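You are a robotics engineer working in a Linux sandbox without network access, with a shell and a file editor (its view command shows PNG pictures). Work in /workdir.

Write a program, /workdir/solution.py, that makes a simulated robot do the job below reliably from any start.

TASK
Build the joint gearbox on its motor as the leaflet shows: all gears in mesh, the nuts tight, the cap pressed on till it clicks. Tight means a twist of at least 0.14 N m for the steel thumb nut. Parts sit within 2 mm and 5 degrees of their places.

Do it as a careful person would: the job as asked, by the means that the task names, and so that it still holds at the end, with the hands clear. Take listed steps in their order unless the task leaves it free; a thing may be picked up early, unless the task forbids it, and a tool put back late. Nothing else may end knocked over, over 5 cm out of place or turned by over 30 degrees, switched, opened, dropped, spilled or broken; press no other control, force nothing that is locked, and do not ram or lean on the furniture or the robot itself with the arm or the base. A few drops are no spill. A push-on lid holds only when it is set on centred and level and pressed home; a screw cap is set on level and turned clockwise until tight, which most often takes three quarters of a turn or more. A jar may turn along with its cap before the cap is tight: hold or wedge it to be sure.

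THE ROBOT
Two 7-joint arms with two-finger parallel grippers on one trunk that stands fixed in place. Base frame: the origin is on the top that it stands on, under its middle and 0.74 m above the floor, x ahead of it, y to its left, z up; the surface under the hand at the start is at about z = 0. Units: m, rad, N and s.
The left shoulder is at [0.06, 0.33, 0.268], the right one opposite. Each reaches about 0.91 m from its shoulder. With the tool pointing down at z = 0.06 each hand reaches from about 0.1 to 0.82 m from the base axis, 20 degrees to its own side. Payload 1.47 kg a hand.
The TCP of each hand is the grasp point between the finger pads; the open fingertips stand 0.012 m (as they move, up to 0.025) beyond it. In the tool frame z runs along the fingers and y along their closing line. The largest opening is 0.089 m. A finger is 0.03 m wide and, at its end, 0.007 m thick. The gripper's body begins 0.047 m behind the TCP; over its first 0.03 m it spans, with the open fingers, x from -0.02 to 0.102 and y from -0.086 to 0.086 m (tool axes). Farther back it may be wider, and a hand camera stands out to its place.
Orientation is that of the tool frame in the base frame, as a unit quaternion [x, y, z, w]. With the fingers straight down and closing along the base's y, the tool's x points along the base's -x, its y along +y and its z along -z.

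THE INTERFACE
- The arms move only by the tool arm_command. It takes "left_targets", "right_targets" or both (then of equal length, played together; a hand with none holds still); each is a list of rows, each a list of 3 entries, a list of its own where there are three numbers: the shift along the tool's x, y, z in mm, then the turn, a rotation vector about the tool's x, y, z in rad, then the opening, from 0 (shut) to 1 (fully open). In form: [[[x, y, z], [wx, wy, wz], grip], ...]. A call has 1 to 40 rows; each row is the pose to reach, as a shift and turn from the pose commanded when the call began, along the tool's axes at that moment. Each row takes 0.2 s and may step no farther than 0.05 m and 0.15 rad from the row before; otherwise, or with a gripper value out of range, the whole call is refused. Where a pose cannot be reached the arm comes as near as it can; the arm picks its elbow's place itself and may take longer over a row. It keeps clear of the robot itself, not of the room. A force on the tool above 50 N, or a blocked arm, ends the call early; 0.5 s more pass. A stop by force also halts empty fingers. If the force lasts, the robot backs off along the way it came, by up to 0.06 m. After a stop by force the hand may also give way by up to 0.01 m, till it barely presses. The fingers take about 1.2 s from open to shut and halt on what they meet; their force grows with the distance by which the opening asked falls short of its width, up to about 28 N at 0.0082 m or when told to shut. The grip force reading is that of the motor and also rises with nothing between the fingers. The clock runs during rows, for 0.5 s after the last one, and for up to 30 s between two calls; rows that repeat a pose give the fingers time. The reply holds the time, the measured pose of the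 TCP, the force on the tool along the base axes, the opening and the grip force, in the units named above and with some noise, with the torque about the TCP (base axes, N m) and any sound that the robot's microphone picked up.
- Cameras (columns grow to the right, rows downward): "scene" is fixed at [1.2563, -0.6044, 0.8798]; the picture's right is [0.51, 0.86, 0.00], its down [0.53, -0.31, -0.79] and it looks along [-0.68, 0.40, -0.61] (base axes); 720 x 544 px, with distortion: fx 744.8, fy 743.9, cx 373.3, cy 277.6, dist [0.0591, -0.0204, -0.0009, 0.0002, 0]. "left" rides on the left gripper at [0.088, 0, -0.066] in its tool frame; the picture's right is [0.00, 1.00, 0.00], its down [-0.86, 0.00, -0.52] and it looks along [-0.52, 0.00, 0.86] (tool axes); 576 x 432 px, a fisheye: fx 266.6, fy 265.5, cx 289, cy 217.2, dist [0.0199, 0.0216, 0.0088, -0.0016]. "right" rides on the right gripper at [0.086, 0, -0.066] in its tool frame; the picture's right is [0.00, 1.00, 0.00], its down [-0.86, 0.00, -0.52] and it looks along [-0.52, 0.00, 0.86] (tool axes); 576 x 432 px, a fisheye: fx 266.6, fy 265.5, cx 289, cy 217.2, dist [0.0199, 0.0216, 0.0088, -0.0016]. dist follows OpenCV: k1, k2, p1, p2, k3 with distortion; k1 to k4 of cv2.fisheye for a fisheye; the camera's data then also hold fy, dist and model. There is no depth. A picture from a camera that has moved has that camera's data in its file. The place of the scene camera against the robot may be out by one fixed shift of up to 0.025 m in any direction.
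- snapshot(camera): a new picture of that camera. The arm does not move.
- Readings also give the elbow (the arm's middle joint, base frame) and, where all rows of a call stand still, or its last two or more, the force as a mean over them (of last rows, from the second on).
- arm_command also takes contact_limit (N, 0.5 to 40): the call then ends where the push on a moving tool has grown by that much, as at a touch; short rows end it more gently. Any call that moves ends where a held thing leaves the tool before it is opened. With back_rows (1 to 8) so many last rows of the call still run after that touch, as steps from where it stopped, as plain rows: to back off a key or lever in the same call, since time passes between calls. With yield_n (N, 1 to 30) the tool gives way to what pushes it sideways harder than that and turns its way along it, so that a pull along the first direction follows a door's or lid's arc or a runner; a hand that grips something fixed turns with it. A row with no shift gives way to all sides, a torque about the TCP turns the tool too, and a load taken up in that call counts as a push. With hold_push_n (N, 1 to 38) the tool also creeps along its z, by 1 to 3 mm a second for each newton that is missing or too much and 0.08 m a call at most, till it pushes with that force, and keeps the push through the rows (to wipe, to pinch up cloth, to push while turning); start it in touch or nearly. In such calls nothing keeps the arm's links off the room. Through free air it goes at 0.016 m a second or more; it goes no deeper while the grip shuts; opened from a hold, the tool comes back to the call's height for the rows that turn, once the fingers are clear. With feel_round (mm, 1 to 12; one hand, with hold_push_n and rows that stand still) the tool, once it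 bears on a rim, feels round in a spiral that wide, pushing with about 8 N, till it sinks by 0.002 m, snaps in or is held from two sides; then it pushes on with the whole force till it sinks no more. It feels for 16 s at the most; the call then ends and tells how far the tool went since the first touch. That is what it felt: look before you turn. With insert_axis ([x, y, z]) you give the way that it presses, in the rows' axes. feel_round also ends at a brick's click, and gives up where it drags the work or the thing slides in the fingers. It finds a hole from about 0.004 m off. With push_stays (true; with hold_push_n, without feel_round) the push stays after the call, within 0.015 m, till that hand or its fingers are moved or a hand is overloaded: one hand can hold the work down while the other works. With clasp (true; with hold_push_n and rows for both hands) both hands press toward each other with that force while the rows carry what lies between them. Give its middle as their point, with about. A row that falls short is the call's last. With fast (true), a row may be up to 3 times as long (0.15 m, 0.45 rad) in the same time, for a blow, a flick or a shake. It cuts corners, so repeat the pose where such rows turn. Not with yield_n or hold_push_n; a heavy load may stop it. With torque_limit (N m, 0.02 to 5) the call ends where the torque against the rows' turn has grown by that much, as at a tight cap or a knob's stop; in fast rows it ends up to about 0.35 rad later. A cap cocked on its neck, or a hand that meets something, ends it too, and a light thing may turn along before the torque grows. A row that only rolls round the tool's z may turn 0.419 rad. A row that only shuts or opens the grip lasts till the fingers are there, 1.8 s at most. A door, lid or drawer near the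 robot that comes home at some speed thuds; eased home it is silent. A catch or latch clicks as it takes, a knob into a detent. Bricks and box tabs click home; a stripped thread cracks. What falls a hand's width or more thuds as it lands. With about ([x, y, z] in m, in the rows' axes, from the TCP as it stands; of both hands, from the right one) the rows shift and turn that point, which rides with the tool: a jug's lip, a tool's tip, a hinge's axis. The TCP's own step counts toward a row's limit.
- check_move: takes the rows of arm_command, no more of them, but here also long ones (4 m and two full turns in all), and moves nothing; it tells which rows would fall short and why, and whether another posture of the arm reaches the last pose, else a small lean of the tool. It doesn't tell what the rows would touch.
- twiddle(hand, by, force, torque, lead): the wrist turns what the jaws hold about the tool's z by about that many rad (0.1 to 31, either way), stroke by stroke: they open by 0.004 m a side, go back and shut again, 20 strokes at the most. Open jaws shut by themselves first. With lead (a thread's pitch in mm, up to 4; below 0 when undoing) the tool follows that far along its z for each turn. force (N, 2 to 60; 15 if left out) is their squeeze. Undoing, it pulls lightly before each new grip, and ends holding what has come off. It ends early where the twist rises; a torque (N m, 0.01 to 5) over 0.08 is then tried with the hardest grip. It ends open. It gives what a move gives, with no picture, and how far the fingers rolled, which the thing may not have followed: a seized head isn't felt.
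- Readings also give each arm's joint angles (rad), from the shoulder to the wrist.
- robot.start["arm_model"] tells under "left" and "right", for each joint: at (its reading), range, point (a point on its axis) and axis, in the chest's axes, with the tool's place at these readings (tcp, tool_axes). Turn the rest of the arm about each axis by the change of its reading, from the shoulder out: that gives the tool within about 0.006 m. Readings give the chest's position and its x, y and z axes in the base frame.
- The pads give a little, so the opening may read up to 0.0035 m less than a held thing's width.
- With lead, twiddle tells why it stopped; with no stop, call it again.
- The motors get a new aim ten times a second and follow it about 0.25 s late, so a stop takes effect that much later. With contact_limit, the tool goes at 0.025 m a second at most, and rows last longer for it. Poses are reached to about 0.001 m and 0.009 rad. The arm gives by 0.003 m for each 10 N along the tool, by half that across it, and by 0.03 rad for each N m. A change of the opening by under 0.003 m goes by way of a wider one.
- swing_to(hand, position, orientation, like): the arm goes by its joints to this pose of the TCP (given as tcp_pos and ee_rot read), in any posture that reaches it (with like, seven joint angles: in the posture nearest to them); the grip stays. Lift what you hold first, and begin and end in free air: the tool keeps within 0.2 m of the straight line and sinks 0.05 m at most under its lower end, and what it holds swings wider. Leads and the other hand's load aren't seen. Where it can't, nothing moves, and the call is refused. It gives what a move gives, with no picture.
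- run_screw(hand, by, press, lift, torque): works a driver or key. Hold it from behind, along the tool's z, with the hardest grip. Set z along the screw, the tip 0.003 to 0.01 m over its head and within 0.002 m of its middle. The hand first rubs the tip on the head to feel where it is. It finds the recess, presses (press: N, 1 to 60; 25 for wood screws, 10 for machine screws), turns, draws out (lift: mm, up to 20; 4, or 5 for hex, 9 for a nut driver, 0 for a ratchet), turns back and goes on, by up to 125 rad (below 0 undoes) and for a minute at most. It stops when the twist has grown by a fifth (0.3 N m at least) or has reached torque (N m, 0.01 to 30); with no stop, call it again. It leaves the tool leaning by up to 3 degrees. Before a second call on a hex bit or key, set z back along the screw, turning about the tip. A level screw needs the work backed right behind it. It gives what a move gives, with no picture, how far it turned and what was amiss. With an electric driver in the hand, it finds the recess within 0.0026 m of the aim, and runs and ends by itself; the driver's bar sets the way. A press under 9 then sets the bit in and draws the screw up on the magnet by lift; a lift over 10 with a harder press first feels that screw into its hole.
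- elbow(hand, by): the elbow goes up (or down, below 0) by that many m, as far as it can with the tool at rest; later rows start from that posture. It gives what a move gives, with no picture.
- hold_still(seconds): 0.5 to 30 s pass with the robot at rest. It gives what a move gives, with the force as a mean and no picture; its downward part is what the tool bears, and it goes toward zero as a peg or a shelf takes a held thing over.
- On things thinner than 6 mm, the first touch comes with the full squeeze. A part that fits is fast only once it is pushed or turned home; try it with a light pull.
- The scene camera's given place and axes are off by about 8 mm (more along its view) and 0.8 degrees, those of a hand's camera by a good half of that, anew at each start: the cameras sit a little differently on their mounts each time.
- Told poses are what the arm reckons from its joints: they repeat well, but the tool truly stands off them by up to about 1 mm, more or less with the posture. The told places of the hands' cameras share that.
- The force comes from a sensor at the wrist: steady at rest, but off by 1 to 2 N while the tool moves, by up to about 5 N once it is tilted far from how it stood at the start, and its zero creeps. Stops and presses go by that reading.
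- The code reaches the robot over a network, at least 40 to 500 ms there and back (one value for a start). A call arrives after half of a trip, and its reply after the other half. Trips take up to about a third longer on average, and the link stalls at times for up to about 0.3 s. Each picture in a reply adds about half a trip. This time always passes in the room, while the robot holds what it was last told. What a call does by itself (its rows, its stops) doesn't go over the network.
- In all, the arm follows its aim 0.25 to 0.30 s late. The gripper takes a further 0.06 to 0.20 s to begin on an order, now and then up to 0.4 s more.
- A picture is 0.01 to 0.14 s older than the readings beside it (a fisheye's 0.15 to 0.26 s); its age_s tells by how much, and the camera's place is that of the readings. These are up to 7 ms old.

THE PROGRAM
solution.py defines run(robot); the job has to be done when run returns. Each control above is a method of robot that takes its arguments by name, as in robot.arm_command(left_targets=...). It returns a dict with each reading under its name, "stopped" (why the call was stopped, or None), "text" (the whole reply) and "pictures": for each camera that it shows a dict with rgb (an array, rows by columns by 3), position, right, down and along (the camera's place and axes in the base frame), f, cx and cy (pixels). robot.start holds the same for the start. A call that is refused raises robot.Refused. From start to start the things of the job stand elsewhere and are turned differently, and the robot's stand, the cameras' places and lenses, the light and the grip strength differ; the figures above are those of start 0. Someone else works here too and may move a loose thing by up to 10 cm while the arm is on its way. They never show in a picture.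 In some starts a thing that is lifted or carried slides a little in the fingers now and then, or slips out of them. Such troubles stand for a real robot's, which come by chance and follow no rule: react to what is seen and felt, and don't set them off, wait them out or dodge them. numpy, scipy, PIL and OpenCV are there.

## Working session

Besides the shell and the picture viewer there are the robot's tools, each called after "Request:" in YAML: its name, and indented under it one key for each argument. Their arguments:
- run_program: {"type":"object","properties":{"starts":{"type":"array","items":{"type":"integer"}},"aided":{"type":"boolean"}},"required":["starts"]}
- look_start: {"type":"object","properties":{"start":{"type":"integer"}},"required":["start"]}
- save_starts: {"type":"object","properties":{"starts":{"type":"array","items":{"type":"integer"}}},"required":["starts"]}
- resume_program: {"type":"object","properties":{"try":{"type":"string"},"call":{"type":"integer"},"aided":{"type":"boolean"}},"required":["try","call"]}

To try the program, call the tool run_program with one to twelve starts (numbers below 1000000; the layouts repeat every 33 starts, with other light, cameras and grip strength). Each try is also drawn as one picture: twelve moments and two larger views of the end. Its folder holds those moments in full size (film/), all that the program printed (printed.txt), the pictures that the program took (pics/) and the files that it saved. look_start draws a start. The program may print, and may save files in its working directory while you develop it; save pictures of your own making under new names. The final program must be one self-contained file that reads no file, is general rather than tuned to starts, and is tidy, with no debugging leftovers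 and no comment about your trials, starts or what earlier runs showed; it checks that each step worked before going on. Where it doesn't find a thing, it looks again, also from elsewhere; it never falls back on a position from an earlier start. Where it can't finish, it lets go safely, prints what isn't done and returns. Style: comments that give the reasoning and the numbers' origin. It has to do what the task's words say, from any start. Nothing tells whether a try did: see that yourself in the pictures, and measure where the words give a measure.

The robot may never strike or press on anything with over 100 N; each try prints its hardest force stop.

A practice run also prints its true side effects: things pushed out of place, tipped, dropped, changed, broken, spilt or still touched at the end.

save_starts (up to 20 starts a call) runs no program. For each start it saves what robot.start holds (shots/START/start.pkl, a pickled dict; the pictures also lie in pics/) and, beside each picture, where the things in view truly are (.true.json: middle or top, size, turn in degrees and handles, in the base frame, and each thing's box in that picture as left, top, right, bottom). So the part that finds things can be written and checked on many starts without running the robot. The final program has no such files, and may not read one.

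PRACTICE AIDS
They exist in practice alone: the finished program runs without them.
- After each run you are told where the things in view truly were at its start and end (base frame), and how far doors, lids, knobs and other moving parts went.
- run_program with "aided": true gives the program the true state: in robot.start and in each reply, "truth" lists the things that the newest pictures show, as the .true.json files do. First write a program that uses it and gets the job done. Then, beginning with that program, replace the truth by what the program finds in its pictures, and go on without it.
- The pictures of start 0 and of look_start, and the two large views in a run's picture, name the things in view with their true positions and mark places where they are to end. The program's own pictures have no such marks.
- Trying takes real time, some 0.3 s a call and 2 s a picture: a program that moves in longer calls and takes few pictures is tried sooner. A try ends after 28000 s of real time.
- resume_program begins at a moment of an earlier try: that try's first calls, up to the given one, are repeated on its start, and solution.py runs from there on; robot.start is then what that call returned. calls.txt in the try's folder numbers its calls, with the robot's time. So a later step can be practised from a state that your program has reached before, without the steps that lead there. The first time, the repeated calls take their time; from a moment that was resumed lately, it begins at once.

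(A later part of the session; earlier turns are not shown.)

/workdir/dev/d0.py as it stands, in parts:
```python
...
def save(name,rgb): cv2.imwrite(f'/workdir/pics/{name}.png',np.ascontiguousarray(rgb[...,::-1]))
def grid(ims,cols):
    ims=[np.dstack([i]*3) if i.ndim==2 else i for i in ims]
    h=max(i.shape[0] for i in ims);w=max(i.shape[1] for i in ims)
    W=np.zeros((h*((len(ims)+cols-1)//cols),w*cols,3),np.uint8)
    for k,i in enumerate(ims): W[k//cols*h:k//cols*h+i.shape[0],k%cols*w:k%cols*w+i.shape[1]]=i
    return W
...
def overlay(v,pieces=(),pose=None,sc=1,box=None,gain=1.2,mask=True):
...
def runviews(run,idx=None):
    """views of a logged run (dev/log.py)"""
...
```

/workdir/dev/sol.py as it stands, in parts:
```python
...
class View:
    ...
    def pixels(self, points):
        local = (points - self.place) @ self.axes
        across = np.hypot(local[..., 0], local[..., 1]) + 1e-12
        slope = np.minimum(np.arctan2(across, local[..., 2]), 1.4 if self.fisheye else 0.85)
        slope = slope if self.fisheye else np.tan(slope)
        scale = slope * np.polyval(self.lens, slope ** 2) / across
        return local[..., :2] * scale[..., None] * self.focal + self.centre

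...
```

```bash
cd /workdir; cat dev/log.py dev/d0.py dev/fake.py dev/q9.py dev/q10.py
```

```text
# ---- development only ----
import pickle, time, traceback
LOG = []; STATE = {"t": 0, "job": None, "last": {}}
np.set_printoptions(precision=1, suppress=True, linewidth=200)
def note(*a):
    if a[0] == "TROUBLE":
        j = STATE["job"]; r = j.room
        STATE.setdefault("troubles", []).append(dict(t=STATE["t"], pic=len(LOG), last=STATE["last"], motor=r.motor and vars(r.motor), leaflet=r.leaflet, wall=r.wall, doubt=r.doubt,
            parts=[(p.kind.name, p.pose, p.trust) for p in r.parts], trace=traceback.format_exc()))
    with open("notes.txt", "a") as f: print("t%.0f" % STATE["t"], *[("%.2f" % x if isinstance(x, (float, np.floating)) else x) for x in a], file=f)
class Spy:
    def __init__(s, robot): s.r = robot; s.start = robot.start; s.Refused = robot.Refused
    def __getattr__(s, name):
        def f(**k):
            o = getattr(s.r, name)(**k)
            if "t" in o: STATE["t"] = o["t"]; STATE["last"] = {a: b for a, b in o.items() if a not in ("pictures", "truth")}
            if (o.get("stopped") and "changed by as much" not in o["stopped"]) or o.get("heard") or any("reach," in a for a in o): note("   <", name, (o.get("stopped") or "")[:80], o.get("heard", ""), [b[:100] for a, b in o.items() if "reach," in a] or "")
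            if name == "snapshot":
                p = dict(o["pictures"][k["camera"]]); p["rgb"] = cv2.imencode(".png", p["rgb"])[1]
                job = STATE["job"]; h = [h for h in job.hands if h.side == k["camera"]]; h = h[0] if h else None
                held = h and h.held and (h.held.kind.name, h.held.place.copy(), h.held.axes.copy())
                LOG.append(dict(cam=k["camera"], pic=p, last=STATE["last"], truth=o.get("truth"), mount=h and h.mount.copy(), held=held,
                                who=[fr.name for fr in traceback.extract_stack()[-5:-1]]))
                for t in o.get("truth") or []:
                    if "leaflet" not in t["name"] and t["tilt"] > 3 and (t["name"], t["tilt"]) not in STATE.setdefault("tilts", set()):
                        STATE["tilts"].add((t["name"], t["tilt"])); note("   TILTED", len(LOG) - 1, t["name"], t["centre"], t["tilt"])
            return o
        return f
_run, _init = run, Job.__init__
def _init2(self, robot): _init(self, robot); STATE["job"] = self
Job.__init__ = _init2
def run(robot):
    t0 = time.time()
    try: _run(Spy(robot))
    finally:
        pickle.dump(dict(start={k: v for k, v in robot.start.items() if k != "pictures"}, startpics=robot.start["pictures"], log=LOG, troubles=STATE.get('troubles')), open("log.pkl", "wb"))
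        note("END built", len(STATE["job"].built), "real %.0f s" % (time.time() - t0), "pics", len(LOG))
import sys,pickle,json,time; sys.path.insert(0,'/workdir/dev')
from sol import *
import sol
np.set_printoptions(precision=3,suppress=True,linewidth=190)
def start(s): return pickle.load(open(f'/workdir/shots/{s}/start.pkl','rb'))
def truth(s):
    out={}
    for c in ('scene','left','right'):
        for t in json.load(open(f'/workdir/shots/{s}/pics/000_{c}.true.json'))['things']: out[(t['name'],tuple(t['centre']))]=t
    return list(out.values())
def named(T,n): return [t for t in T if n in t['name']]
def save(name,rgb): cv2.imwrite(f'/workdir/pics/{name}.png',np.ascontiguousarray(rgb[...,::-1]))
def grid(ims,cols):
    ims=[np.dstack([i]*3) if i.ndim==2 else i for i in ims]
    h=max(i.shape[0] for i in ims);w=max(i.shape[1] for i in ims)
    W=np.zeros((h*((len(ims)+cols-1)//cols),w*cols,3),np.uint8)
    for k,i in enumerate(ims): W[k//cols*h:k//cols*h+i.shape[0],k%cols*w:k%cols*w+i.shape[1]]=i
    return W
def u8(a): return np.clip(a,0,255).astype(np.uint8)
class Fake:
    class Refused(Exception): pass
    def __init__(s,d): s.start=d
def rig(d):
    room=Room(); r=Fake(d); H=[Hand(r,s,room) for s in SIDES]; H[0].other,H[1].other=H[1],H[0]; return room,H
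def startviews(d,H): return [H[0].view(d['pictures']['scene'],False)]+[h.view(d['pictures'][h.side]) for h in H]
def overlay(v,pieces=(),pose=None,sc=1,box=None,gain=1.2,mask=True):
    im=v.rgb.astype(np.float32)*gain
    if mask: im[~v.known]=im[~v.known]*.6+[60,0,60]
    if box is None: box=(0,0,im.shape[1],im.shape[0])
    im=u8(cv2.resize(im[box[1]:box[3],box[0]:box[2]],None,fx=sc,fy=sc,interpolation=cv2.INTER_CUBIC))
    for item in pieces:
        o=item[1]; p=item[2] if len(item)>2 else pose
        for u in (v.pixels(placed(v,o,np.array([p],float))[0][0])-box[:2]+.5)*sc-.5: cv2.circle(im,(int(round(u[0])),int(round(u[1]))),1,(0,255,0) if sc>1.5 else (255,255,0),-1)
    return im

def logviews(run,s=0,idx=None,mount=None):
    """views of an old experiment log, with a rig of that start"""
    d=start(s); room,H=rig(d); out=[]
    for i,(tag,c,o,last) in enumerate(pickle.load(open(f'/workdir/runs/{run}/log.pkl','rb'))):
        if idx is not None and i not in idx: continue
        for h in H: h.read(last)
        h=H[1] if c=='right' else H[0]
        if mount is not None and c=='right': h.mount=mount(h) if callable(mount) else mount
        v=h.view(o['pictures'][c],c!='scene'); v.tag=tag; v.truth=o.get('truth'); v.toolpose=(h.place,h.axes,h.width); out.append(v)
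    return room,H,out
KN={'ring':RING,'planet':PLANET,'sun':SUN,'carrier':CARRIER,'nut':NUT,'cap':CAP}
def trueparts(T):
    out=[]
    for t in T:
        for n,k in KN.items():
            if n in t['name'] and 'block' not in t['name']: out.append(Part(k,np.array(t['centre'][:2]+[t['foot_top_z'][0]]),np.radians(t['yaw']+(90 if k is CARRIER else 0)))); break
    return out
def trueroom(room,T):
    m=named(T,'motor')[0]; l=named(T,'leaflet')[0]; mc=np.array(m['centre'])*[1,1,0]
    tb=heading(np.radians(l['yaw']+90)); tf=np.array(l['centre'])*[1,1,0]-tb*.0965
    room.motor=Motor(mc,np.radians(m['yaw']),np.radians(m['yaw']+90)); room.leaflet=(tf,tb); tw=heading(room.motor.stud); room.wall=(tw,mc@tw+.45); room.parts=trueparts(T)

def runviews(run,idx=None):
    """views of a logged run (dev/log.py)"""
    D=pickle.load(open(f'/workdir/runs/{run}/log.pkl','rb')); s=int(run.split('start')[1])
    d=dict(D['start']); d['pictures']=D.get('startpics') or start(s%33 if s>36 else s)['pictures']
    room,H=rig(d); out=[]
    for i,e in enumerate(D['log']):
        if idx is not None and i not in idx: continue
        for h in H: h.read(e['last']); h.jaws=0
        c=e['cam']; h=H[1] if c=='right' else H[0]
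        if e['mount'] is not None: h.mount=e['mount']
        p=dict(e['pic']); p['rgb']=cv2.imdecode(p['rgb'],1)
        v=h.view(p,c!='scene'); v.i=i; v.truth=e['truth']; v.tool=(h.place,h.axes,h.width); v.who=e['who']; v.cam=c
        v.held=e['held'] and Hold([k for k in COUNTS if k.name==e['held'][0]][0],*e['held'][1:3]); out.append(v)
    return room,H,out
"""kinematic stand-in for the robot: tests the planning only"""
import sys; from d0 import *
import sol
LOG=[]
def note(*a): LOG.append(' '.join(str(np.round(x,1)) if isinstance(x,(np.ndarray,float)) else str(x) for x in a))
sol.note=note
class Sim:
    class Refused(Exception): pass
    def __init__(s,d):
        s.start=d; s.arm={h:Arm(h,d) for h in SIDES}; s.q={h:np.array(d[h+'_joint angles']) for h in SIDES}; s.w={h:.0888 for h in SIDES}; s.n={'swing':0,'rows':0,'look':0}; s.path=[]; s.sweep=0
    def reply(s,**k):
        o=dict(stopped=None,text='',**k)
        for h in SIDES:
            (p,),(R,)=s.arm[h].tool(s.q[h]); o.update({h+'_tcp_pos':p,h+'_ee_rot':Rotation.from_matrix(R).as_quat(),h+'_joint angles':s.q[h],h+'_grip_width':s.w[h]})
        return o
    def swing_to(s,hand,position,orientation,like):
        s.path.append((hand,s.q[hand].copy(),np.array(like),dict(s.q))); s.sweep+=np.abs(np.array(like)-s.q[hand]).max(); s.q[hand]=np.array(like); s.n['swing']+=1; return s.reply()
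    def arm_command(s,left_targets=None,right_targets=None,**k):
        h,rows=('left',left_targets) if left_targets else ('right',right_targets); (p,),(R,)=s.arm[h].tool(s.q[h]); d,w,g=rows[-1]
        P=p+R@np.array(d)*MM
        if k.get('contact_limit')==24: P=p
        q=s.q[h][None]
        for d_,w_,_ in rows[:-1]:
            if not k: q,ok=s.arm[h].solve((p+R@np.array(d_)*MM)[None],(R@turn(w_))[None],q)
        q,ok=s.arm[h].solve(P[None],(R@turn(w))[None],q)
        if not ok[0]: LOG.append(f'LINE not ok {h} {q.round(2)}')
        s.q[h]=q[0]; s.w[h]=g*FULL_OPENING if g>0 else s.width; s.n['rows']+=len(rows); return s.reply(heard='snap')
    def check_move(s,**k): return {'text':'ok'}
    def hold_still(s,seconds): return s.reply()
    def twiddle(s,**k): o=s.reply(); o['stopped']='torque asked'; return o
def trial(st):
    LOG.clear(); d=start(st); T=truth(st); r=Sim(d); tr=Room(); trueroom(tr,T)
    def look(h): r.n['look']+=1; return True
    Hand.look=look
    sol.calibrate=lambda v,t,m:(t,Motor(tr.motor.middle,tr.motor.square),0.); sol.find_stud=lambda v,m:tr.motor.stud
    sol.spot=lambda v,room:None; sol.measure=lambda v,p,s:(replace(p),1.); sol.refit=lambda v,p,w,s:(p,1.); sol.locate=lambda v,p,x:(p,1.); sol.track_motor=lambda v,m:(m,1.); sol.inspect=lambda v,k,s:(Part(k,s,.03),1.)
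    def size_up(j):
        j.room.motor,j.room.leaflet,j.room.wall,j.room.doubt,j.room.parts=tr.motor,tr.leaflet,tr.wall,.02,list(tr.parts)
        for p in tr.parts: p.trust=2.
    Job.size_up=size_up
    def set_room(j,v,m,doubt): j.room.motor=m; j.room.doubt=doubt
    Job.set_room=set_room
    if not hasattr(Job,'_inst'): Job._inst=Job.install
    def inst(j,k): r.kind=k; j._inst(k); r.job=j
    Job.install=inst
    if not hasattr(Job,'_close'): Job._close=Job.close_on
    def close(j,p,g): r.width=g.width; j._close(p,g)
    Job.close_on=close
    n={k:sum(p.kind is k for p in tr.parts) for k in COUNTS}; sol.COUNTS.update({k:(3 if k in(PLANET,NUT) else 1) for k in COUNTS})
    t0=time.time()
    try: sol.run(r)
    except Trouble as e: LOG.append(f'FATAL {e}')
    leans=[l.split()[1:3]+l.split()[-1:] for l in LOG if l.startswith('measured') and not l.endswith('lean 0.0')]
    rooms=[l.split()[-1] for l in LOG if l.startswith('fit room')]
    print(st,'seen',sum(n.values()),'built',len(r.job.built) if hasattr(r,'job') else 0,r.n,'sweep %.0f'%r.sweep,'%.0fs'%(time.time()-t0),''.join(l.split()[1][0] for l in LOG if l.startswith('measured')),leans,'rooms',rooms[1::2],*sorted(set(l for l in LOG if l.split()[0] in('TROUBLE','FATAL','LINE'))),flush=True)
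    return r
if __name__=='__main__':
    for st in map(int,sys.argv[1:]): trial(st)
from d0 import *
ims=[]
for run,key,idx in (('022_start5','planet',None),('022_start29','sun',None),('022_start24','carrier',None),('022_start2','carrier',None)):
    D=pickle.load(open(f'/workdir/runs/{run}/log.pkl','rb'))['log']
    I=[i for i,e in enumerate(D) if 'recover' in e['who']][-3:]
    room,H,V=runviews(run,I)
    for v in V:
        T=[t for t in v.truth if key in t['name'] and (t['tilt']>3 or key=='carrier')]
        if not T: print(run,v.i,'none'); ims.append(np.zeros((300,300,3),np.uint8)); continue
        print(run,v.i,T[0]['centre'],T[0]['tilt'],T[0]['yaw'],v.place)
        c=v.pixels(np.array(T[0]['centre'])).astype(int); r=50 if key!='carrier' else 75
        c=np.clip(c,r,[576-r,432-r]); ims.append(overlay(v,sc=150/r,box=(c[0]-r,c[1]-r,c[0]+r,c[1]+r)))
print(T[0])
save('drop',grid(ims,6))
from d0 import *
def state(run,i):
    D=pickle.load(open(f'/workdir/runs/{run}/log.pkl','rb')); d=dict(D['start']); d['pictures']=D['startpics']
    room,H=rig(d); s=int(run.split('start')[1]); trueroom(room,truth(s%33)); room.doubt=.004
    for h in H: h.read(D['log'][i]['last']); h.jaws=h.width
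    return room,H
if __name__=='__main__':
    room,(L,R)=state('022_start21',5)
    o=R.folded(); sl=R.slack(o).min(1); print(len(o),(sl>=0).sum()); print(R.arm.tool(o[sl>=0])[0])
    for yaw in range(3):
        r=L.reach(np.array([[.37,-.03,.28]]),pointing_down(np.array([2.28+yaw*THIRD])))
        c,rad,l=L.shape(r.posture); c2,r2,l2=R.shape()
        g=sphere_distance(c[0],c2[0],r2)-rad; print(r.posture,[round(g[l==k].min(),3) for k in range(3,9)])
    room,(L,R)=state('022_start7',-1); room.parts=[p for p in room.parts if p.kind in(NUT,CAP)]
    print(room.leaflet,room.wall)
    nut=[p for p in room.parts if p.place[0]<.06][0]
    for lean in LEANS:
        pl,ax,w=grasps(nut,lean)
        for h in (L,R):
            r=h.reach(pl,ax,HOVER,nut,opening=w+.014); print(lean,h.side,r and (r.cost,r.posture))
```

```bash
cd /workdir; cat runs/023_start8/printed.txt; grep -v glide runs/023_start8/notes.txt | tail -40; echo ------; cat runs/023_start24/printed.txt;  grep -v glide runs/023_start24/notes.txt | tail -40
```

```text
Stopped, as no sun gear was found. Not fitted: sun gear, carrier plate, thumb nut, thumb nut, thumb nut, shaft cap.
t126    < arm_command stopped in row 2 (left hand): it sank and bears again, or is held from two sides  
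t128 hold [-0.1  0.   0.3] spin -0.04 tilt [ 0.  -0.5] 0.47
t128 high -0.34 [ 0.  -0.5] [-0.8  0.3  0. ]
t135 inspect ring gear [-0.8 -0.2  0.3] -3.64 [0. 0.] 0.51
t146 inspect 3 ring gear [-0.7  0.1 -0.1] -3.62 [ 0.  -0.2] 0.57
t146 ring -3.62
t156 measured left planet gear [440.   46.7   0. ] -9.12 0.67 lean 0.00
t164 grip planet gear 18.70 [-0.7  0.3 -0.2]
t165 gripped [ 0.2 -0.   0. ] 0.14 0.59
t167 fit room 4.01
t174 motor [-0.5 -0.2  0. ] -0.21 0.48
t174 hold [ 0.   0.  -0.2] spin 0.23 tilt [0.  0.2] 0.42
t174 fit room 4.07
t181 high 0.26 [0.  0.2 0.3]
t186 inspect planet gear [0.  0.1 0.2] 13.06 [0. 0.] 0.36
t186 ring -3.66
t193 measured left planet gear [478.  523.9   0. ] -5.75 0.62 lean 0.00
t201 grip planet gear 18.70 [0.4 0.2 0. ]
t203 gripped [-0.3 -0.   0. ] 0.56 0.52
t204 fit room 2.94
t216 motor [-0.2  0.6  0. ] 0.26 0.52
t216 hold [-0.   0.  -0.1] spin -1.03 tilt [0.1 0.1] 0.45
t216 fit room 2.70
t224 high 0.22 [-0.2 -0.3  0.2]
t229 inspect planet gear [-0.2 -0.  -0.4] -9.81 [0. 0.] 0.39
t229 ring -3.57
t235 measured left planet gear [340.1 364.7   0. ] 7.62 0.65 lean 0.00
t243 grip planet gear 18.40 [0.  0.3 0.2]
t244 gripped [ 0.4 -0.   0. ] 0.14 0.58
t246 fit room 3.13
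t263 motor [0.  0.2 0. ] 0.10 0.49
t263 hold [-0.   0.   4.5] spin -0.75 tilt [-0.  -0.1] 0.20
t263 fit room 3.24
t270 high -0.37 [-0.1 -0.1 -0.4]
t275 inspect planet gear [-0.1 -0.1 -0.8] -8.12 [0. 0.] 0.31
t275 ring -3.37
t280 measured left sun gear [244.5 416.8   0. ] 0.70 0.21 lean -0.35
t284 measured left sun gear [244.5 417.1   0. ] -3.75 0.20 lean -0.35
t288 measured left sun gear [244.4 416.9   0. ] -1.17 0.22 lean -0.35
t388 END built 4 real 662 s pics 56
------
Trying again: the thumb nut slipped out of the fingers
Trying again: the fingers met something beside the thumb nut
Stopped, as no thumb nut was found. Not fitted: thumb nut, shaft cap.
t713 grip thumb nut 21.10 [ 0.2 -0.4  0.9]
t714 gripped [ 0.2 -0.   0. ] 0.00 0.94
t716 fit room 3.05
t725 motor [-0.7 -0.2  0. ] 0.15 0.42
t725 hold [0.  0.  5.4] spin 0.00 tilt [0.1 0.3] 0.88
t725 fit room 5.36
t733 hold [-0.  -0.  -0.2] spin 0.00 tilt [0.1 0.3] 0.88
t733 nut high 5.88 [ 0.3 -0.   5.7]
t776 twiddle [ 0.1 -0.1] -0.59  11.00 11.00
t817 twiddle [ 0.6 -0.1] 3.06  11.00 21.99
t867 twiddle [ 0.4 -0.2] 3.11  11.00 32.99
t903    < twiddle the twist at the wrist rose to the torque asked for  
t903 twiddle [0.6 0.3] 3.96 the twist at the wrist rose to the torque asked for 4.76 37.99
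t908 inspect thumb nut [ 1.2  0.7 -0.2] 0.00 [0. 0.] 0.39
t913 measured right thumb nut [719.1  35.5   0. ] 0.00 0.87 lean -0.35
t922 grip thumb nut 21.10 [0.3 0.5 0.1]
t923 gripped [-0.4 -0.  -0.1] 0.00 0.65
t947 measured right thumb nut [ 470.  -120.1    0. ] 134.94 0.67 lean 0.00
t956 grip thumb nut 20.80 [-0.1  0.3  0.1]
t957 gripped [-0.4  0.   0. ] 0.00 0.59
t959 fit room 4.47
t965 motor [0.5 0.1 0. ] 0.09 0.42
t965 hold [-0.   0.  -0.1] spin 0.00 tilt [ 0.2 -0. ] 0.60
t965 fit room 4.42
t972 hold [-0. -0.  0.] spin 0.00 tilt [-0.   0.2] 0.50
t972 nut high -0.44 [-0.3 -0.1 -0.4]
t1007 twiddle [ 0.  -0.1] 2.51  11.00 11.00
t1057 twiddle [ 1.2 -1.1] 4.46  11.00 21.99
t1098 twiddle [ 1.  -0.4] 6.01  11.00 32.99
t1153 twiddle [ 1.3 -1.6] 8.26  11.00 43.98
t1194 twiddle [ 0.7 -2.7] 9.01  11.00 54.98
t1250 twiddle [ 1.  -1.5] 9.51  11.00 65.98
t1299 twiddle [ 1.2 -0.7] 9.21  11.00 76.97
t1303 inspect thumb nut [-0.7 -1.1 -5.9] 0.00 [0. 0.] 0.54
t1303 TAKE BACK False
t1303 fit room 4.37
t1313 TROUBLE the fingers met something beside the thumb nut
t1398 no grasp thumb nut [973.2 166.    0. ]
t1398 no grasp thumb nut [973.2 166.    0. ]
t1517 END built 8 real 2703 s pics 100
```

```bash
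cd /workdir; grep -v glide runs/023_start24/notes.txt | sed -n '/carrier/,$p' | head -70; cd dev; cat > q12.py <<'E'
from d0 import *
import sys
run=sys.argv[1]
D=pickle.load(open(f'/workdir/runs/{run}/log.pkl','rb'))['log']
for i,e in enumerate(D):
    if i>=int(sys.argv[2]): print(i,e['cam'],'t%.0f'%e['last']['t'],e['who'][-3:],e['held'] and e['held'][0],[(t['centre'],t['tilt']) for t in e['truth'] or [] if sys.argv[3] in t['name']])
E
python q12.py 023_start24 45 nut | head -50
```

```text
t352 measured left carrier plate [765.2  51.5  14. ] -31.87 0.93 lean -0.35
t362 grip carrier plate 20.10 [0.6 0.6 0.1]
t363 gripped [-0.2 -0.  -0.1] 0.00 0.96
t388 measured left carrier plate [349.1  -1.2   0. ] -0.76 0.59 lean 0.00
t397 grip carrier plate 65.10 [ 0.4 -0.3 -0. ]
t398 gripped [-0. -0.  0.] 0.00 0.48
t401 fit room 5.23
t406 motor [0.2 0.5 0. ] 0.13 0.42
t406 hold [0.  0.  1.5] spin 0.00 tilt [-0.1  0.2] 0.59
t406 fit room 6.34
t412 high -0.93 [-0.2 -0.1 -0.9]
t417 inspect carrier plate [-0.  -0.  -0.1] -29.75 [0. 0.] 0.75
t422 measured left thumb nut [686.   25.3   0. ] 0.00 0.91 lean 0.00
t433 grip thumb nut 20.80 [-0.3  0.1 -0.2]
t434 gripped [0.1 0.  0. ] 0.00 0.93
t437 TROUBLE the thumb nut slipped out of the fingers
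t444    TILTED 49 steel thumb nut [0.72, 0.033, 0.007] 180
t463 measured left thumb nut [810.2 -48.8   0. ] 0.00 0.91 lean -0.70
t474 grip thumb nut 20.50 [-0.9  0.4  0.4]
t475 gripped [ 0.3 -0.   0.3] 0.00 0.96
t502 measured left thumb nut [379.6   0.5   0. ] 90.07 0.93 lean 0.00
t511 grip thumb nut 20.80 [-0.   0.7  0.4]
t512 gripped [ 0.8  0.  -0. ] 0.00 0.94
t515 fit room 3.66
t519 motor [0.1 0.6 0. ] 0.00 0.44
t519 hold [-0.  -0.  -0.2] spin 0.00 tilt [-0.1  0.2] 0.85
t519 fit room 3.54
t526 hold [ 0. -0.  0.] spin 0.00 tilt [ 0.3 -0. ] 0.85
t526 nut high 5.46 [-0.3  0.4  5.5]
t562 twiddle [-0.5  0.1] 1.41  11.00 11.00
t611 twiddle [-0.2  0.1] 3.06  11.00 21.99
t653 twiddle [-0.7  0.5] 2.31  11.00 32.99
t690    < twiddle the twist at the wrist rose to the torque asked for  
t690 twiddle [-0.5  0.8] 4.96 the twist at the wrist rose to the torque asked for 5.01 38.00
t694 inspect thumb nut [0.6 0.4 1.3] 0.00 [0. 0.] 0.48
t703 measured right thumb nut [ 723.7 -163.7    0. ] 0.00 0.92 lean 0.00
t713 grip thumb nut 21.10 [ 0.2 -0.4  0.9]
t714 gripped [ 0.2 -0.   0. ] 0.00 0.94
t716 fit room 3.05
t725 motor [-0.7 -0.2  0. ] 0.15 0.42
t725 hold [0.  0.  5.4] spin 0.00 tilt [0.1 0.3] 0.88
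t725 fit room 5.36
t733 hold [-0.  -0.  -0.2] spin 0.00 tilt [0.1 0.3] 0.88
t733 nut high 5.88 [ 0.3 -0.   5.7]
t776 twiddle [ 0.1 -0.1] -0.59  11.00 11.00
t817 twiddle [ 0.6 -0.1] 3.06  11.00 21.99
t867 twiddle [ 0.4 -0.2] 3.11  11.00 32.99
t903    < twiddle the twist at the wrist rose to the torque asked for  
t903 twiddle [0.6 0.3] 3.96 the twist at the wrist rose to the torque asked for 4.76 37.99
t908 inspect thumb nut [ 1.2  0.7 -0.2] 0.00 [0. 0.] 0.39
t913 measured right thumb nut [719.1  35.5   0. ] 0.00 0.87 lean -0.35
t922 grip thumb nut 21.10 [0.3 0.5 0.1]
t923 gripped [-0.4 -0.  -0.1] 0.00 0.65
t947 measured right thumb nut [ 470.  -120.1    0. ] 134.94 0.67 lean 0.00
t956 grip thumb nut 20.80 [-0.1  0.3  0.1]
t957 gripped [-0.4  0.   0. ] 0.00 0.59
t959 fit room 4.47
t965 motor [0.5 0.1 0. ] 0.09 0.42
t965 hold [-0.   0.  -0.1] spin 0.00 tilt [ 0.2 -0. ] 0.60
t965 fit room 4.42
t972 hold [-0. -0.  0.] spin 0.00 tilt [-0.   0.2] 0.50
t972 nut high -0.44 [-0.3 -0.1 -0.4]
t1007 twiddle [ 0.  -0.1] 2.51  11.00 11.00
t1057 twiddle [ 1.2 -1.1] 4.46  11.00 21.99
t1098 twiddle [ 1.  -0.4] 6.01  11.00 32.99
t1153 twiddle [ 1.3 -1.6] 8.26  11.00 43.98
t1194 twiddle [ 0.7 -2.7] 9.01  11.00 54.98
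t1250 twiddle [ 1.  -1.5] 9.51  11.00 65.98
t1299 twiddle [ 1.2 -0.7] 9.21  11.00 76.97
t1303 inspect thumb nut [-0.7 -1.1 -5.9] 0.00 [0. 0.] 0.54
45 left t406 ['install', 'carry', 'look'] carrier plate [([0.724, -0.166, 0.007], 0), ([0.686, 0.025, 0.007], 0), ([0.81, -0.049, 0.007], 0)]
46 left t417 ['install', 'check_seat', 'look'] None [([0.724, -0.166, 0.007], 0), ([0.686, 0.025, 0.007], 0), ([0.81, -0.049, 0.007], 0)]
47 left t422 ['fetch', 'approach', 'look'] None [([0.724, -0.166, 0.007], 0), ([0.686, 0.025, 0.007], 0), ([0.81, -0.049, 0.007], 0)]
48 left t434 ['fetch', 'close_on', 'look'] None [([0.724, -0.166, 0.007], 0), ([0.685, 0.025, 0.007], 0), ([0.81, -0.049, 0.007], 0)]
49 left t444 ['recover', 'look_from', 'look'] None [([0.724, -0.166, 0.007], 0), ([0.72, 0.033, 0.007], 180), ([0.81, -0.049, 0.007], 0)]
50 left t449 ['recover', 'look_from', 'look'] None [([0.724, -0.166, 0.007], 0), ([0.72, 0.033, 0.007], 180), ([0.81, -0.049, 0.007], 0)]
51 left t457 ['recover', 'look_from', 'look'] None [([0.724, -0.166, 0.007], 0), ([0.72, 0.033, 0.007], 180), ([0.81, -0.049, 0.007], 0)]
52 left t463 ['fetch', 'approach', 'look'] None [([0.724, -0.166, 0.007], 0), ([0.72, 0.033, 0.007], 180), ([0.81, -0.049, 0.007], 0)]
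53 left t475 ['fetch', 'close_on', 'look'] None [([0.724, -0.166, 0.007], 0), ([0.72, 0.033, 0.007], 180), ([0.81, -0.05, 0.007], 1)]
54 left t502 ['fetch', 'approach', 'look'] None [([0.724, -0.166, 0.007], 0), ([0.72, 0.033, 0.007], 180), ([0.379, 0.0, 0.007], 0)]
55 left t512 ['fetch', 'close_on', 'look'] None [([0.724, -0.166, 0.007], 0), ([0.72, 0.033, 0.007], 180), ([0.379, 0.001, 0.007], 0)]
56 left t519 ['install', 'carry', 'look'] thumb nut [([0.724, -0.166, 0.007], 0), ([0.72, 0.033, 0.007], 180), ([0.5, 0.012, 0.128], 0)]
57 left t526 ['install', 'screw_on', 'look'] thumb nut [([0.724, -0.166, 0.007], 0), ([0.72, 0.033, 0.007], 180), ([0.501, 0.013, 0.094], 0)]
58 left t694 ['install', 'check_seat', 'look'] None [([0.724, -0.166, 0.007], 0), ([0.72, 0.033, 0.007], 180), ([0.501, 0.013, 0.088], 0)]
59 right t703 ['fetch', 'approach', 'look'] None [([0.724, -0.166, 0.007], 0), ([0.72, 0.033, 0.007], 180), ([0.501, 0.013, 0.088], 0)]
60 right t714 ['fetch', 'close_on', 'look'] None [([0.724, -0.166, 0.007], 1), ([0.72, 0.033, 0.007], 180), ([0.501, 0.013, 0.088], 0)]
61 right t725 ['install', 'carry', 'look'] thumb nut [([0.558, 0.013, 0.122], 0), ([0.72, 0.033, 0.007], 180), ([0.501, 0.013, 0.088], 0)]
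62 right t733 ['install', 'screw_on', 'look'] thumb nut [([0.559, 0.013, 0.094], 0), ([0.72, 0.033, 0.007], 180), ([0.501, 0.013, 0.088], 0)]
63 right t908 ['install', 'check_seat', 'look'] None [([0.559, 0.013, 0.088], 0), ([0.72, 0.033, 0.007], 180), ([0.501, 0.013, 0.088], 0)]
64 right t913 ['fetch', 'approach', 'look'] None [([0.559, 0.013, 0.088], 0), ([0.72, 0.033, 0.007], 180), ([0.501, 0.013, 0.088], 0)]
65 right t923 ['fetch', 'close_on', 'look'] None [([0.559, 0.013, 0.088], 0), ([0.72, 0.034, 0.007], 180), ([0.501, 0.013, 0.088], 0)]
66 right t947 ['fetch', 'approach', 'look'] None [([0.559, 0.013, 0.088], 0), ([0.471, -0.122, 0.007], 180), ([0.501, 0.013, 0.088], 0)]
67 right t957 ['fetch', 'close_on', 'look'] None [([0.559, 0.013, 0.088], 0), ([0.471, -0.121, 0.007], 180), ([0.501, 0.013, 0.088], 0)]
68 right t965 ['install', 'carry', 'look'] thumb nut [([0.559, 0.013, 0.088], 0), ([0.53, 0.064, 0.128], 180), ([0.501, 0.013, 0.088], 0)]
69 right t972 ['install', 'screw_on', 'look'] thumb nut [([0.559, 0.013, 0.088], 0), ([0.53, 0.064, 0.088], 180), ([0.501, 0.013, 0.088], 0)]
70 right t1303 ['install', 'check_seat', 'look'] None [([0.559, 0.013, 0.088], 0), ([0.53, 0.063, 0.088], 180), ([0.501, 0.013, 0.088], 0)]
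71 left t1332 ['search', 'look_from', 'look'] None [([0.559, 0.013, 0.088], 0), ([0.53, 0.063, 0.088], 180), ([0.501, 0.013, 0.088], 0)]
72 left t1338 ['search', 'look_from', 'look'] None [([0.559, 0.013, 0.088], 0), ([0.53, 0.063, 0.088], 180), ([0.501, 0.013, 0.088], 0)]
73 left t1343 ['search', 'look_from', 'look'] None [([0.559, 0.013, 0.088], 0), ([0.53, 0.063, 0.088], 180), ([0.501, 0.013, 0.088], 0)]
74 left t1352 ['search', 'look_from', 'look'] None [([0.559, 0.013, 0.088], 0), ([0.53, 0.063, 0.088], 180), ([0.501, 0.013, 0.088], 0)]
75 left t1356 ['search', 'look_from', 'look'] None [([0.559, 0.013, 0.088], 0), ([0.53, 0.063, 0.088], 180), ([0.501, 0.013, 0.088], 0)]
76 left t1361 ['search', 'look_from', 'look'] None [([0.559, 0.013, 0.088], 0), ([0.53, 0.063, 0.088], 180), ([0.501, 0.013, 0.088], 0)]
77 left t1365 ['search', 'look_from', 'look'] None [([0.559, 0.013, 0.088], 0), ([0.53, 0.063, 0.088], 180), ([0.501, 0.013, 0.088], 0)]
78 left t1372 ['search', 'look_from', 'look'] None [([0.559, 0.013, 0.088], 0), ([0.53, 0.063, 0.088], 180), ([0.501, 0.013, 0.088], 0)]
79 left t1376 ['search', 'look_from', 'look'] None [([0.559, 0.013, 0.088], 0), ([0.53, 0.063, 0.088], 180), ([0.501, 0.013, 0.088], 0)]
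80 right t1389 ['search', 'look_from', 'look'] None [([0.559, 0.013, 0.088], 0), ([0.53, 0.063, 0.088], 180), ([0.501, 0.013, 0.088], 0)]
81 right t1394 ['search', 'look_from', 'look'] None [([0.559, 0.013, 0.088], 0), ([0.53, 0.063, 0.088], 180), ([0.501, 0.013, 0.088], 0)]
82 left t1398 ['search', 'look_from', 'look'] None [([0.559, 0.013, 0.088], 0), ([0.53, 0.063, 0.088], 180), ([0.501, 0.013, 0.088], 0)]
83 left t1408 ['search', 'look_from', 'look'] None [([0.559, 0.013, 0.088], 0), ([0.53, 0.063, 0.088], 180), ([0.501, 0.013, 0.088], 0)]
84 left t1414 ['search', 'look_from', 'look'] None [([0.559, 0.013, 0.088], 0), ([0.53, 0.063, 0.088], 180), ([0.501, 0.013, 0.088], 0)]
85 left t1419 ['search', 'look_from', 'look'] None [([0.559, 0.013, 0.088], 0), ([0.53, 0.063, 0.088], 180), ([0.501, 0.013, 0.088], 0)]
86 left t1429 ['search', 'look_from', 'look'] None [([0.559, 0.013, 0.088], 0), ([0.53, 0.063, 0.088], 180), ([0.501, 0.013, 0.088], 0)]
87 left t1432 ['search', 'look_from', 'look'] None [([0.559, 0.013, 0.088], 0), ([0.53, 0.063, 0.088], 180), ([0.501, 0.013, 0.088], 0)]
88 left t1436 ['search', 'look_from', 'look'] None [([0.559, 0.013, 0.088], 0), ([0.53, 0.063, 0.088], 180), ([0.501, 0.013, 0.088], 0)]
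89 right t1446 ['search', 'look_from', 'look'] None [([0.559, 0.013, 0.088], 0), ([0.53, 0.063, 0.088], 180), ([0.501, 0.013, 0.088], 0)]
90 right t1450 ['search', 'look_from', 'look'] None [([0.559, 0.013, 0.088], 0), ([0.53, 0.063, 0.088], 180), ([0.501, 0.013, 0.088], 0)]
91 right t1454 ['search', 'look_from', 'look'] None [([0.559, 0.013, 0.088], 0), ([0.53, 0.063, 0.088], 180), ([0.501, 0.013, 0.088], 0)]
92 right t1458 ['search', 'look_from', 'look'] None [([0.559, 0.013, 0.088], 0), ([0.53, 0.063, 0.088], 180), ([0.501, 0.013, 0.088], 0)]
93 right t1463 ['search', 'look_from', 'look'] None [([0.559, 0.013, 0.088], 0), ([0.53, 0.063, 0.088], 180), ([0.501, 0.013, 0.088], 0)]
94 left t1472 ['search', 'look_from', 'look'] None [([0.559, 0.013, 0.088], 0), ([0.53, 0.063, 0.088], 180), ([0.501, 0.013, 0.088], 0)]
```

```bash
cd /workdir; cat dev/q8.py; for s in 2 5 7 21 24 29 6 8 10 12 14 15; do echo "== $s"; grep -B3 -A2 "TROUBLE" runs/023_start$s/notes.txt | grep -v "fit room" | cut -c1-150; done | head -150
```

```text
import pickle,sys,glob,numpy as np,re
for f in sorted(sum([glob.glob(f'/workdir/runs/{p}*/log.pkl') for p in sys.argv[1:]],[])):
    D=pickle.load(open(f,'rb')); L=D['log']; txt=open(f[:-7]+'printed.txt').read().splitlines()
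    ev=[(float(l.split()[0][1:]),l) for l in txt if re.search('TROUBLE.*(slipped|closed on|met some|not in the middle)',l)]
    for t,l in ev:
        before=[e for e in L if e['last']['t']<t and e['who'][-3] in('close_on','approach') or e['last']['t']<t and e['who'][-2] in('close_on','approach')][-1]
        name=[n for n in('ring','planet','sun','carrier','nut','cap') if n in l.split('TROUBLE')[1].replace('during','')][0]
        tcp=np.array(before['last'][before['cam']+'_tcp_pos'])
        B=[x for x in before['truth'] if name in x['name']]; b=min(B,key=lambda x:np.linalg.norm(np.array(x['centre'])-tcp)) if B else None
        known=[np.array(x['centre']) for e in L if e['last']['t']<t for x in e['truth'] if name in x['name']]
        new=None
        for e in L:
            if e['last']['t']>t and new is None:
                for x in e['truth']:
                    if name in x['name'] and min(np.linalg.norm(np.array(x['centre'])-k) for k in known)>.0015: new=x
        m=[x for e in L for x in e['truth'] if 'motor' in x['name']][0]['centre'][:2]
        print(f[14:25],'t%d'%t,'dt %.1f'%(t-before['last']['t']),l.split('TROUBLE')[1][:38],'from',b and b['centre'][:2],'to',new and (new['centre'],new['tilt']),'motor',m)
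== 2
t190 ring 3.55
t196 measured left planet gear [547.6 169.2   0. ] 4.94 0.66 lean 0.00
t205 grip planet gear 0.00 [ 0.2 -0.   0.1]
t205 TROUBLE what the fingers closed on was not as wide as a planet gear
t214 gone planet gear [547.6 169.2   0. ]
t219 measured left planet gear [468.1 137.2   0. ] 3.00 0.66 lean 0.00
--
t414 glide 12 [-0.3  0.   0.3 -0.  -0.1  0.   0.1] 0.34
t418    < arm_command stopped in row 11 (right hand): the held thing left the tool; the commanded pose  
t418 TROUBLE the carrier plate slipped out of the fingers
t447 measured left carrier plate [709.4  36.2   0. ] 22.50 0.62 lean 0.00
t458 grip carrier plate 65.10 [ 0.1 -0.7  1.2]
t460 gripped [-0.2 -0.   0. ] 0.00 0.56
t463    < arm_command stopped in row 5 (left hand): the held thing left the tool; the commanded pose i  
t463 TROUBLE the carrier plate slipped out of the fingers
t493 measured left carrier plate [705.5  34.3   0. ] 20.31 0.68 lean 0.00
t502 grip carrier plate 65.10 [ 0.4 -0.1  0.9]
t504 gripped [0.2 0.  0. ] 0.00 0.56
t507    < arm_command stopped in row 1 (left hand): the held thing left the tool; the commanded pose i  
t507 TROUBLE the carrier plate slipped out of the fingers
t535 measured left carrier plate [708.   40.1   0. ] 28.44 0.70 lean 0.00
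t545 grip carrier plate 64.80 [ 0.2 -0.7  0.8]
--
t591 gripped [-0.1  0.   0. ] 0.00 0.95
t596    < arm_command stopped in row 8 (left hand): the held thing left the tool; the commanded pose i thud 
t596 TROUBLE the thumb nut slipped out of the fingers
t604    TILTED 63 steel thumb nut [0.636, 0.124, 0.01] 90
t621 measured left thumb nut [589.1 -91.9   0. ] 0.00 0.94 lean 0.00
== 5
t84 gripped [ 0.3 -0.  -0. ] 0.00 0.67
t88    < arm_command stopped in row 9 (left hand): the held thing left the tool; the commanded pose i  
t88 TROUBLE the ring gear slipped out of the fingers
t113 measured left ring gear [355.3 419.3   0. ] -3.10 0.68 lean 0.00
t121 grip ring gear 11.50 [ 0.3  0.  -0.2]
== 7
== 21
t254 motor [0.9 0.3 0. ] 0.05 0.51
t254 hold [0. 0. 0.] spin 0.00 tilt [0.  0.3] 0.45
t254 TROUBLE the planet gear keeps shifting in the fingers
t256 glide 8 [-0.  0.  0. -0. -0. -0.  0.] 0.05
t258 glide 8 [-0.1  0.   0.1  0.  -0.  -0.   0. ] 0.09
== 24
t422 measured left thumb nut [686.   25.3   0. ] 0.00 0.91 lean 0.00
t433 grip thumb nut 20.80 [-0.3  0.1 -0.2]
t434 gripped [0.1 0.  0. ] 0.00 0.93
t437 TROUBLE the thumb nut slipped out of the fingers
t444    TILTED 49 steel thumb nut [0.72, 0.033, 0.007] 180
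t463 measured left thumb nut [810.2 -48.8   0. ] 0.00 0.91 lean -0.70
--
t1303 inspect thumb nut [-0.7 -1.1 -5.9] 0.00 [0. 0.] 0.54
t1303 TAKE BACK False
t1313 TROUBLE the fingers met something beside the thumb nut
t1398 no grasp thumb nut [973.2 166.    0. ]
t1398 no grasp thumb nut [973.2 166.    0. ]
== 29
t76 calibrated left [ 0.   0.4  3.2 -9.7  0.2  0. ] [530.4  29.6   0. ] -0.15 0.30
t91 calibrated left [-0.9  2.8  3.6  1.4  4.7  1.3] [530.3  29.6   0. ] -0.09 0.39
t102 measured left ring gear [223.8 -22.8   0. ] -0.27 0.63 lean 0.00
t110 TROUBLE the fingers met something beside the ring gear
t117 gone ring gear [223.8 -22.8   0. ]
t123 measured left ring gear [276.5 -90.5   0. ] -1.09 0.63 lean 0.00
== 6
t80 calibrated left [ 0.1  0.4  5.3 -1.6  6.1  0.9] [429.2  29.8   0. ] 0.17 0.36
t90 measured left ring gear [ 318.  -225.7    0. ] 2.46 0.60 lean 0.00
t99 grip ring gear 0.00 [-0.5  0.5  0.2]
t99 TROUBLE what the fingers closed on was not as wide as a ring gear
t108 gone ring gear [ 318.  -225.7    0. ]
t112 measured left ring gear [ 370.7 -241.8    0. ] 3.95 0.60 lean 0.00
== 8
== 10
t25 calibrated left [ 0.7 11.1 -2.9 19.4  0.  -0.1] [366.4 -29.7   0. ] 0.81 0.84
t25 TROUBLE the left camera's views of the motor don't agree
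t53 calibrated right [-2.3  4.1 12.9  1.8  0.3  0.5] [370.1 -29.8   0. ] 0.43 0.24
t67 calibrated right [-3.   2.3 12.8 -6.7  3.5  1.5] [370.  -29.8   0. ] 0.35 0.35
--
t317 ring 0.71
t322 measured left planet gear [548.9 302.5   0. ] 9.12 0.57 lean 0.00
t331 grip planet gear 0.00 [ 0.1 -0.2 -0.2]
t331 TROUBLE what the fingers closed on was not as wide as a planet gear
t340 gone planet gear [548.9 302.5   0. ]
t345 measured left planet gear [604.2 326.7   0. ] 9.69 0.57 lean 0.00
--
t1121 gripped [0.6 0.  0. ] 0.00 0.90
t1126    < arm_command stopped in row 8 (left hand): the held thing left the tool; the commanded pose i  
t1126 TROUBLE the shaft cap slipped out of the fingers
t1149 measured left shaft cap [194.6 -44.8   0. ] 0.00 0.88 lean 0.00
t1158 grip shaft cap 18.00 [ 0.  -0.5 -0.4]
== 12
t366 grip carrier plate 20.00 [-0.1 -0.  -0.2]
t367 gripped [-0.2 -0.  -0.1] 0.00 1.00
t371    < arm_command stopped in row 1 (left hand): the held thing left the tool; the commanded pose i  
t371 TROUBLE the carrier plate slipped out of the fingers
t396 measured left carrier plate [704.5 115.9   0. ] -51.25 0.70 lean 0.00
t407 grip carrier plate 64.80 [-1.   0.2  0.2]
== 14
== 15
```

```bash
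cd /workdir; grep -v glide runs/023_start2/notes.txt | sed -n '/t596/,$p' | grep -v twiddle | cut -c1-120 | head -40; cd dev; cat > q13.py <<'E'
from d0 import *
ims=[]
for run,key,idx in (('023_start24','nut',[49,50,51,64,66,67]),('023_start2','nut',[63,64,65,66,-1])):
    D=pickle.load(open(f'/workdir/runs/{run}/log.pkl','rb'))['log']
    if run=='023_start2':
        idx=[63,64,65]+[i for i,e in enumerate(D) if i>65 and np.linalg.norm(np.array(e['last'][e['cam']+'_tcp_pos'])-[.636,.124,0])<.16][:3]
    room,H,V=runviews(run,idx)
    for v in V:
        T=[t for t in v.truth if key in t['name'] and (t['tilt']>3)]
        if not T: print(run,v.i,'none'); ims.append(np.zeros((300,300,3),np.uint8)); continue
        print(run,v.i,T[0]['centre'],T[0]['tilt'],T[0]['yaw'],v.place)
        c=v.pixels(np.array(T[0]['centre'])).astype(int); r=int(.02/np.linalg.norm(v.place-T[0]['centre'])*266)
        c=np.clip(c,r,[576-r,432-r]); ims.append(overlay(v,sc=150/r,box=(c[0]-r,c[1]-r,c[0]+r,c[1]+r),mask=False))
print(T[0])
save('drop',grid(ims,6))
E
python q13.py
```

```text
t596    < arm_command stopped in row 8 (left hand): the held thing left the tool; the commanded pose i thud 
t596 TROUBLE the thumb nut slipped out of the fingers
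t604    TILTED 63 steel thumb nut [0.636, 0.124, 0.01] 90
t621 measured left thumb nut [589.1 -91.9   0. ] 0.00 0.94 lean 0.00
t631 grip thumb nut 20.50 [ 0.8 -0.6  0.5]
t632 gripped [-0.5  0.   0. ] 0.00 0.96
t634 fit room 6.63
t640 motor [ 0.1 -0.   0. ] -0.20 0.55
t640 hold [0.  0.  0.1] spin 0.00 tilt [0. 0.] 0.95
t640 fit room 6.63
t648 hold [ 0.   0.  -0.3] spin 0.00 tilt [0. 0.] 0.84
t648 nut high 5.62 [-0.   0.   5.3]
t824 inspect thumb nut [-0.1 -0.4  0.4] 0.00 [0. 0.] 0.50
t832 measured right thumb nut [ 531.7 -167.9    0. ] 0.00 0.97 lean 0.00
t841 grip thumb nut 20.80 [-0.4  0.5 -0.2]
t842 gripped [0.4 0.  0. ] 0.00 0.97
t845 fit room 9.59
t850 motor [ 0.5 -0.2  0. ] 0.18 0.44
t850 hold [ 0.   0.  -0.3] spin 0.00 tilt [ 0.1 -0. ] 0.88
t850 fit room 9.27
t857 hold [-0.  -0.   0.5] spin 0.00 tilt [ 0.  -0.2] 0.92
t857 nut high 5.54 [ 0.2 -0.4  6. ]
t1035 inspect thumb nut [-0.4 -0.8 -2.2] 0.00 [0. 0.] 0.73
t1044 measured left thumb nut [635.9 123.6   0. ] 0.00 0.29 lean 0.00
t1048 measured left thumb nut [635.8 123.    0. ] 0.00 0.31 lean 0.00
t1176 END built 8 real 1997 s pics 96
023_start24 49 [0.72, 0.033, 0.007] 180 -178.0 [0.742 0.04  0.321]
023_start24 50 [0.72, 0.033, 0.007] 180 -178.0 [0.615 0.128 0.321]
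023_start24 51 [0.72, 0.033, 0.007] 180 -178.0 [ 0.61  -0.039  0.321]
023_start24 64 [0.72, 0.033, 0.007] 180 -178.0 [0.777 0.05  0.196]
023_start24 66 [0.471, -0.122, 0.007] 180 -43.0 [ 0.386 -0.095  0.166]
023_start24 67 [0.471, -0.121, 0.007] 180 -44.0 [ 0.386 -0.095  0.092]
023_start2 63 [0.636, 0.124, 0.01] 90 -89.0 [0.708 0.164 0.319]
023_start2 64 [0.636, 0.124, 0.01] 90 -89.0 [0.577 0.173 0.318]
023_start2 65 [0.636, 0.124, 0.01] 90 -89.0 [0.66  0.022 0.318]
023_start2 76 [0.636, 0.124, 0.01] 90 -89.0 [0.72  0.154 0.171]
023_start2 77 [0.636, 0.124, 0.01] 90 -89.0 [0.715 0.149 0.171]
{'name': 'steel thumb nut', 'centre': [0.636, 0.124, 0.01], 'size': [0.021, 0.02, 0.013], 'yaw': -89.0, 'tilt': 90, 'foot_top_z': [-0.004, 0.025]}
```

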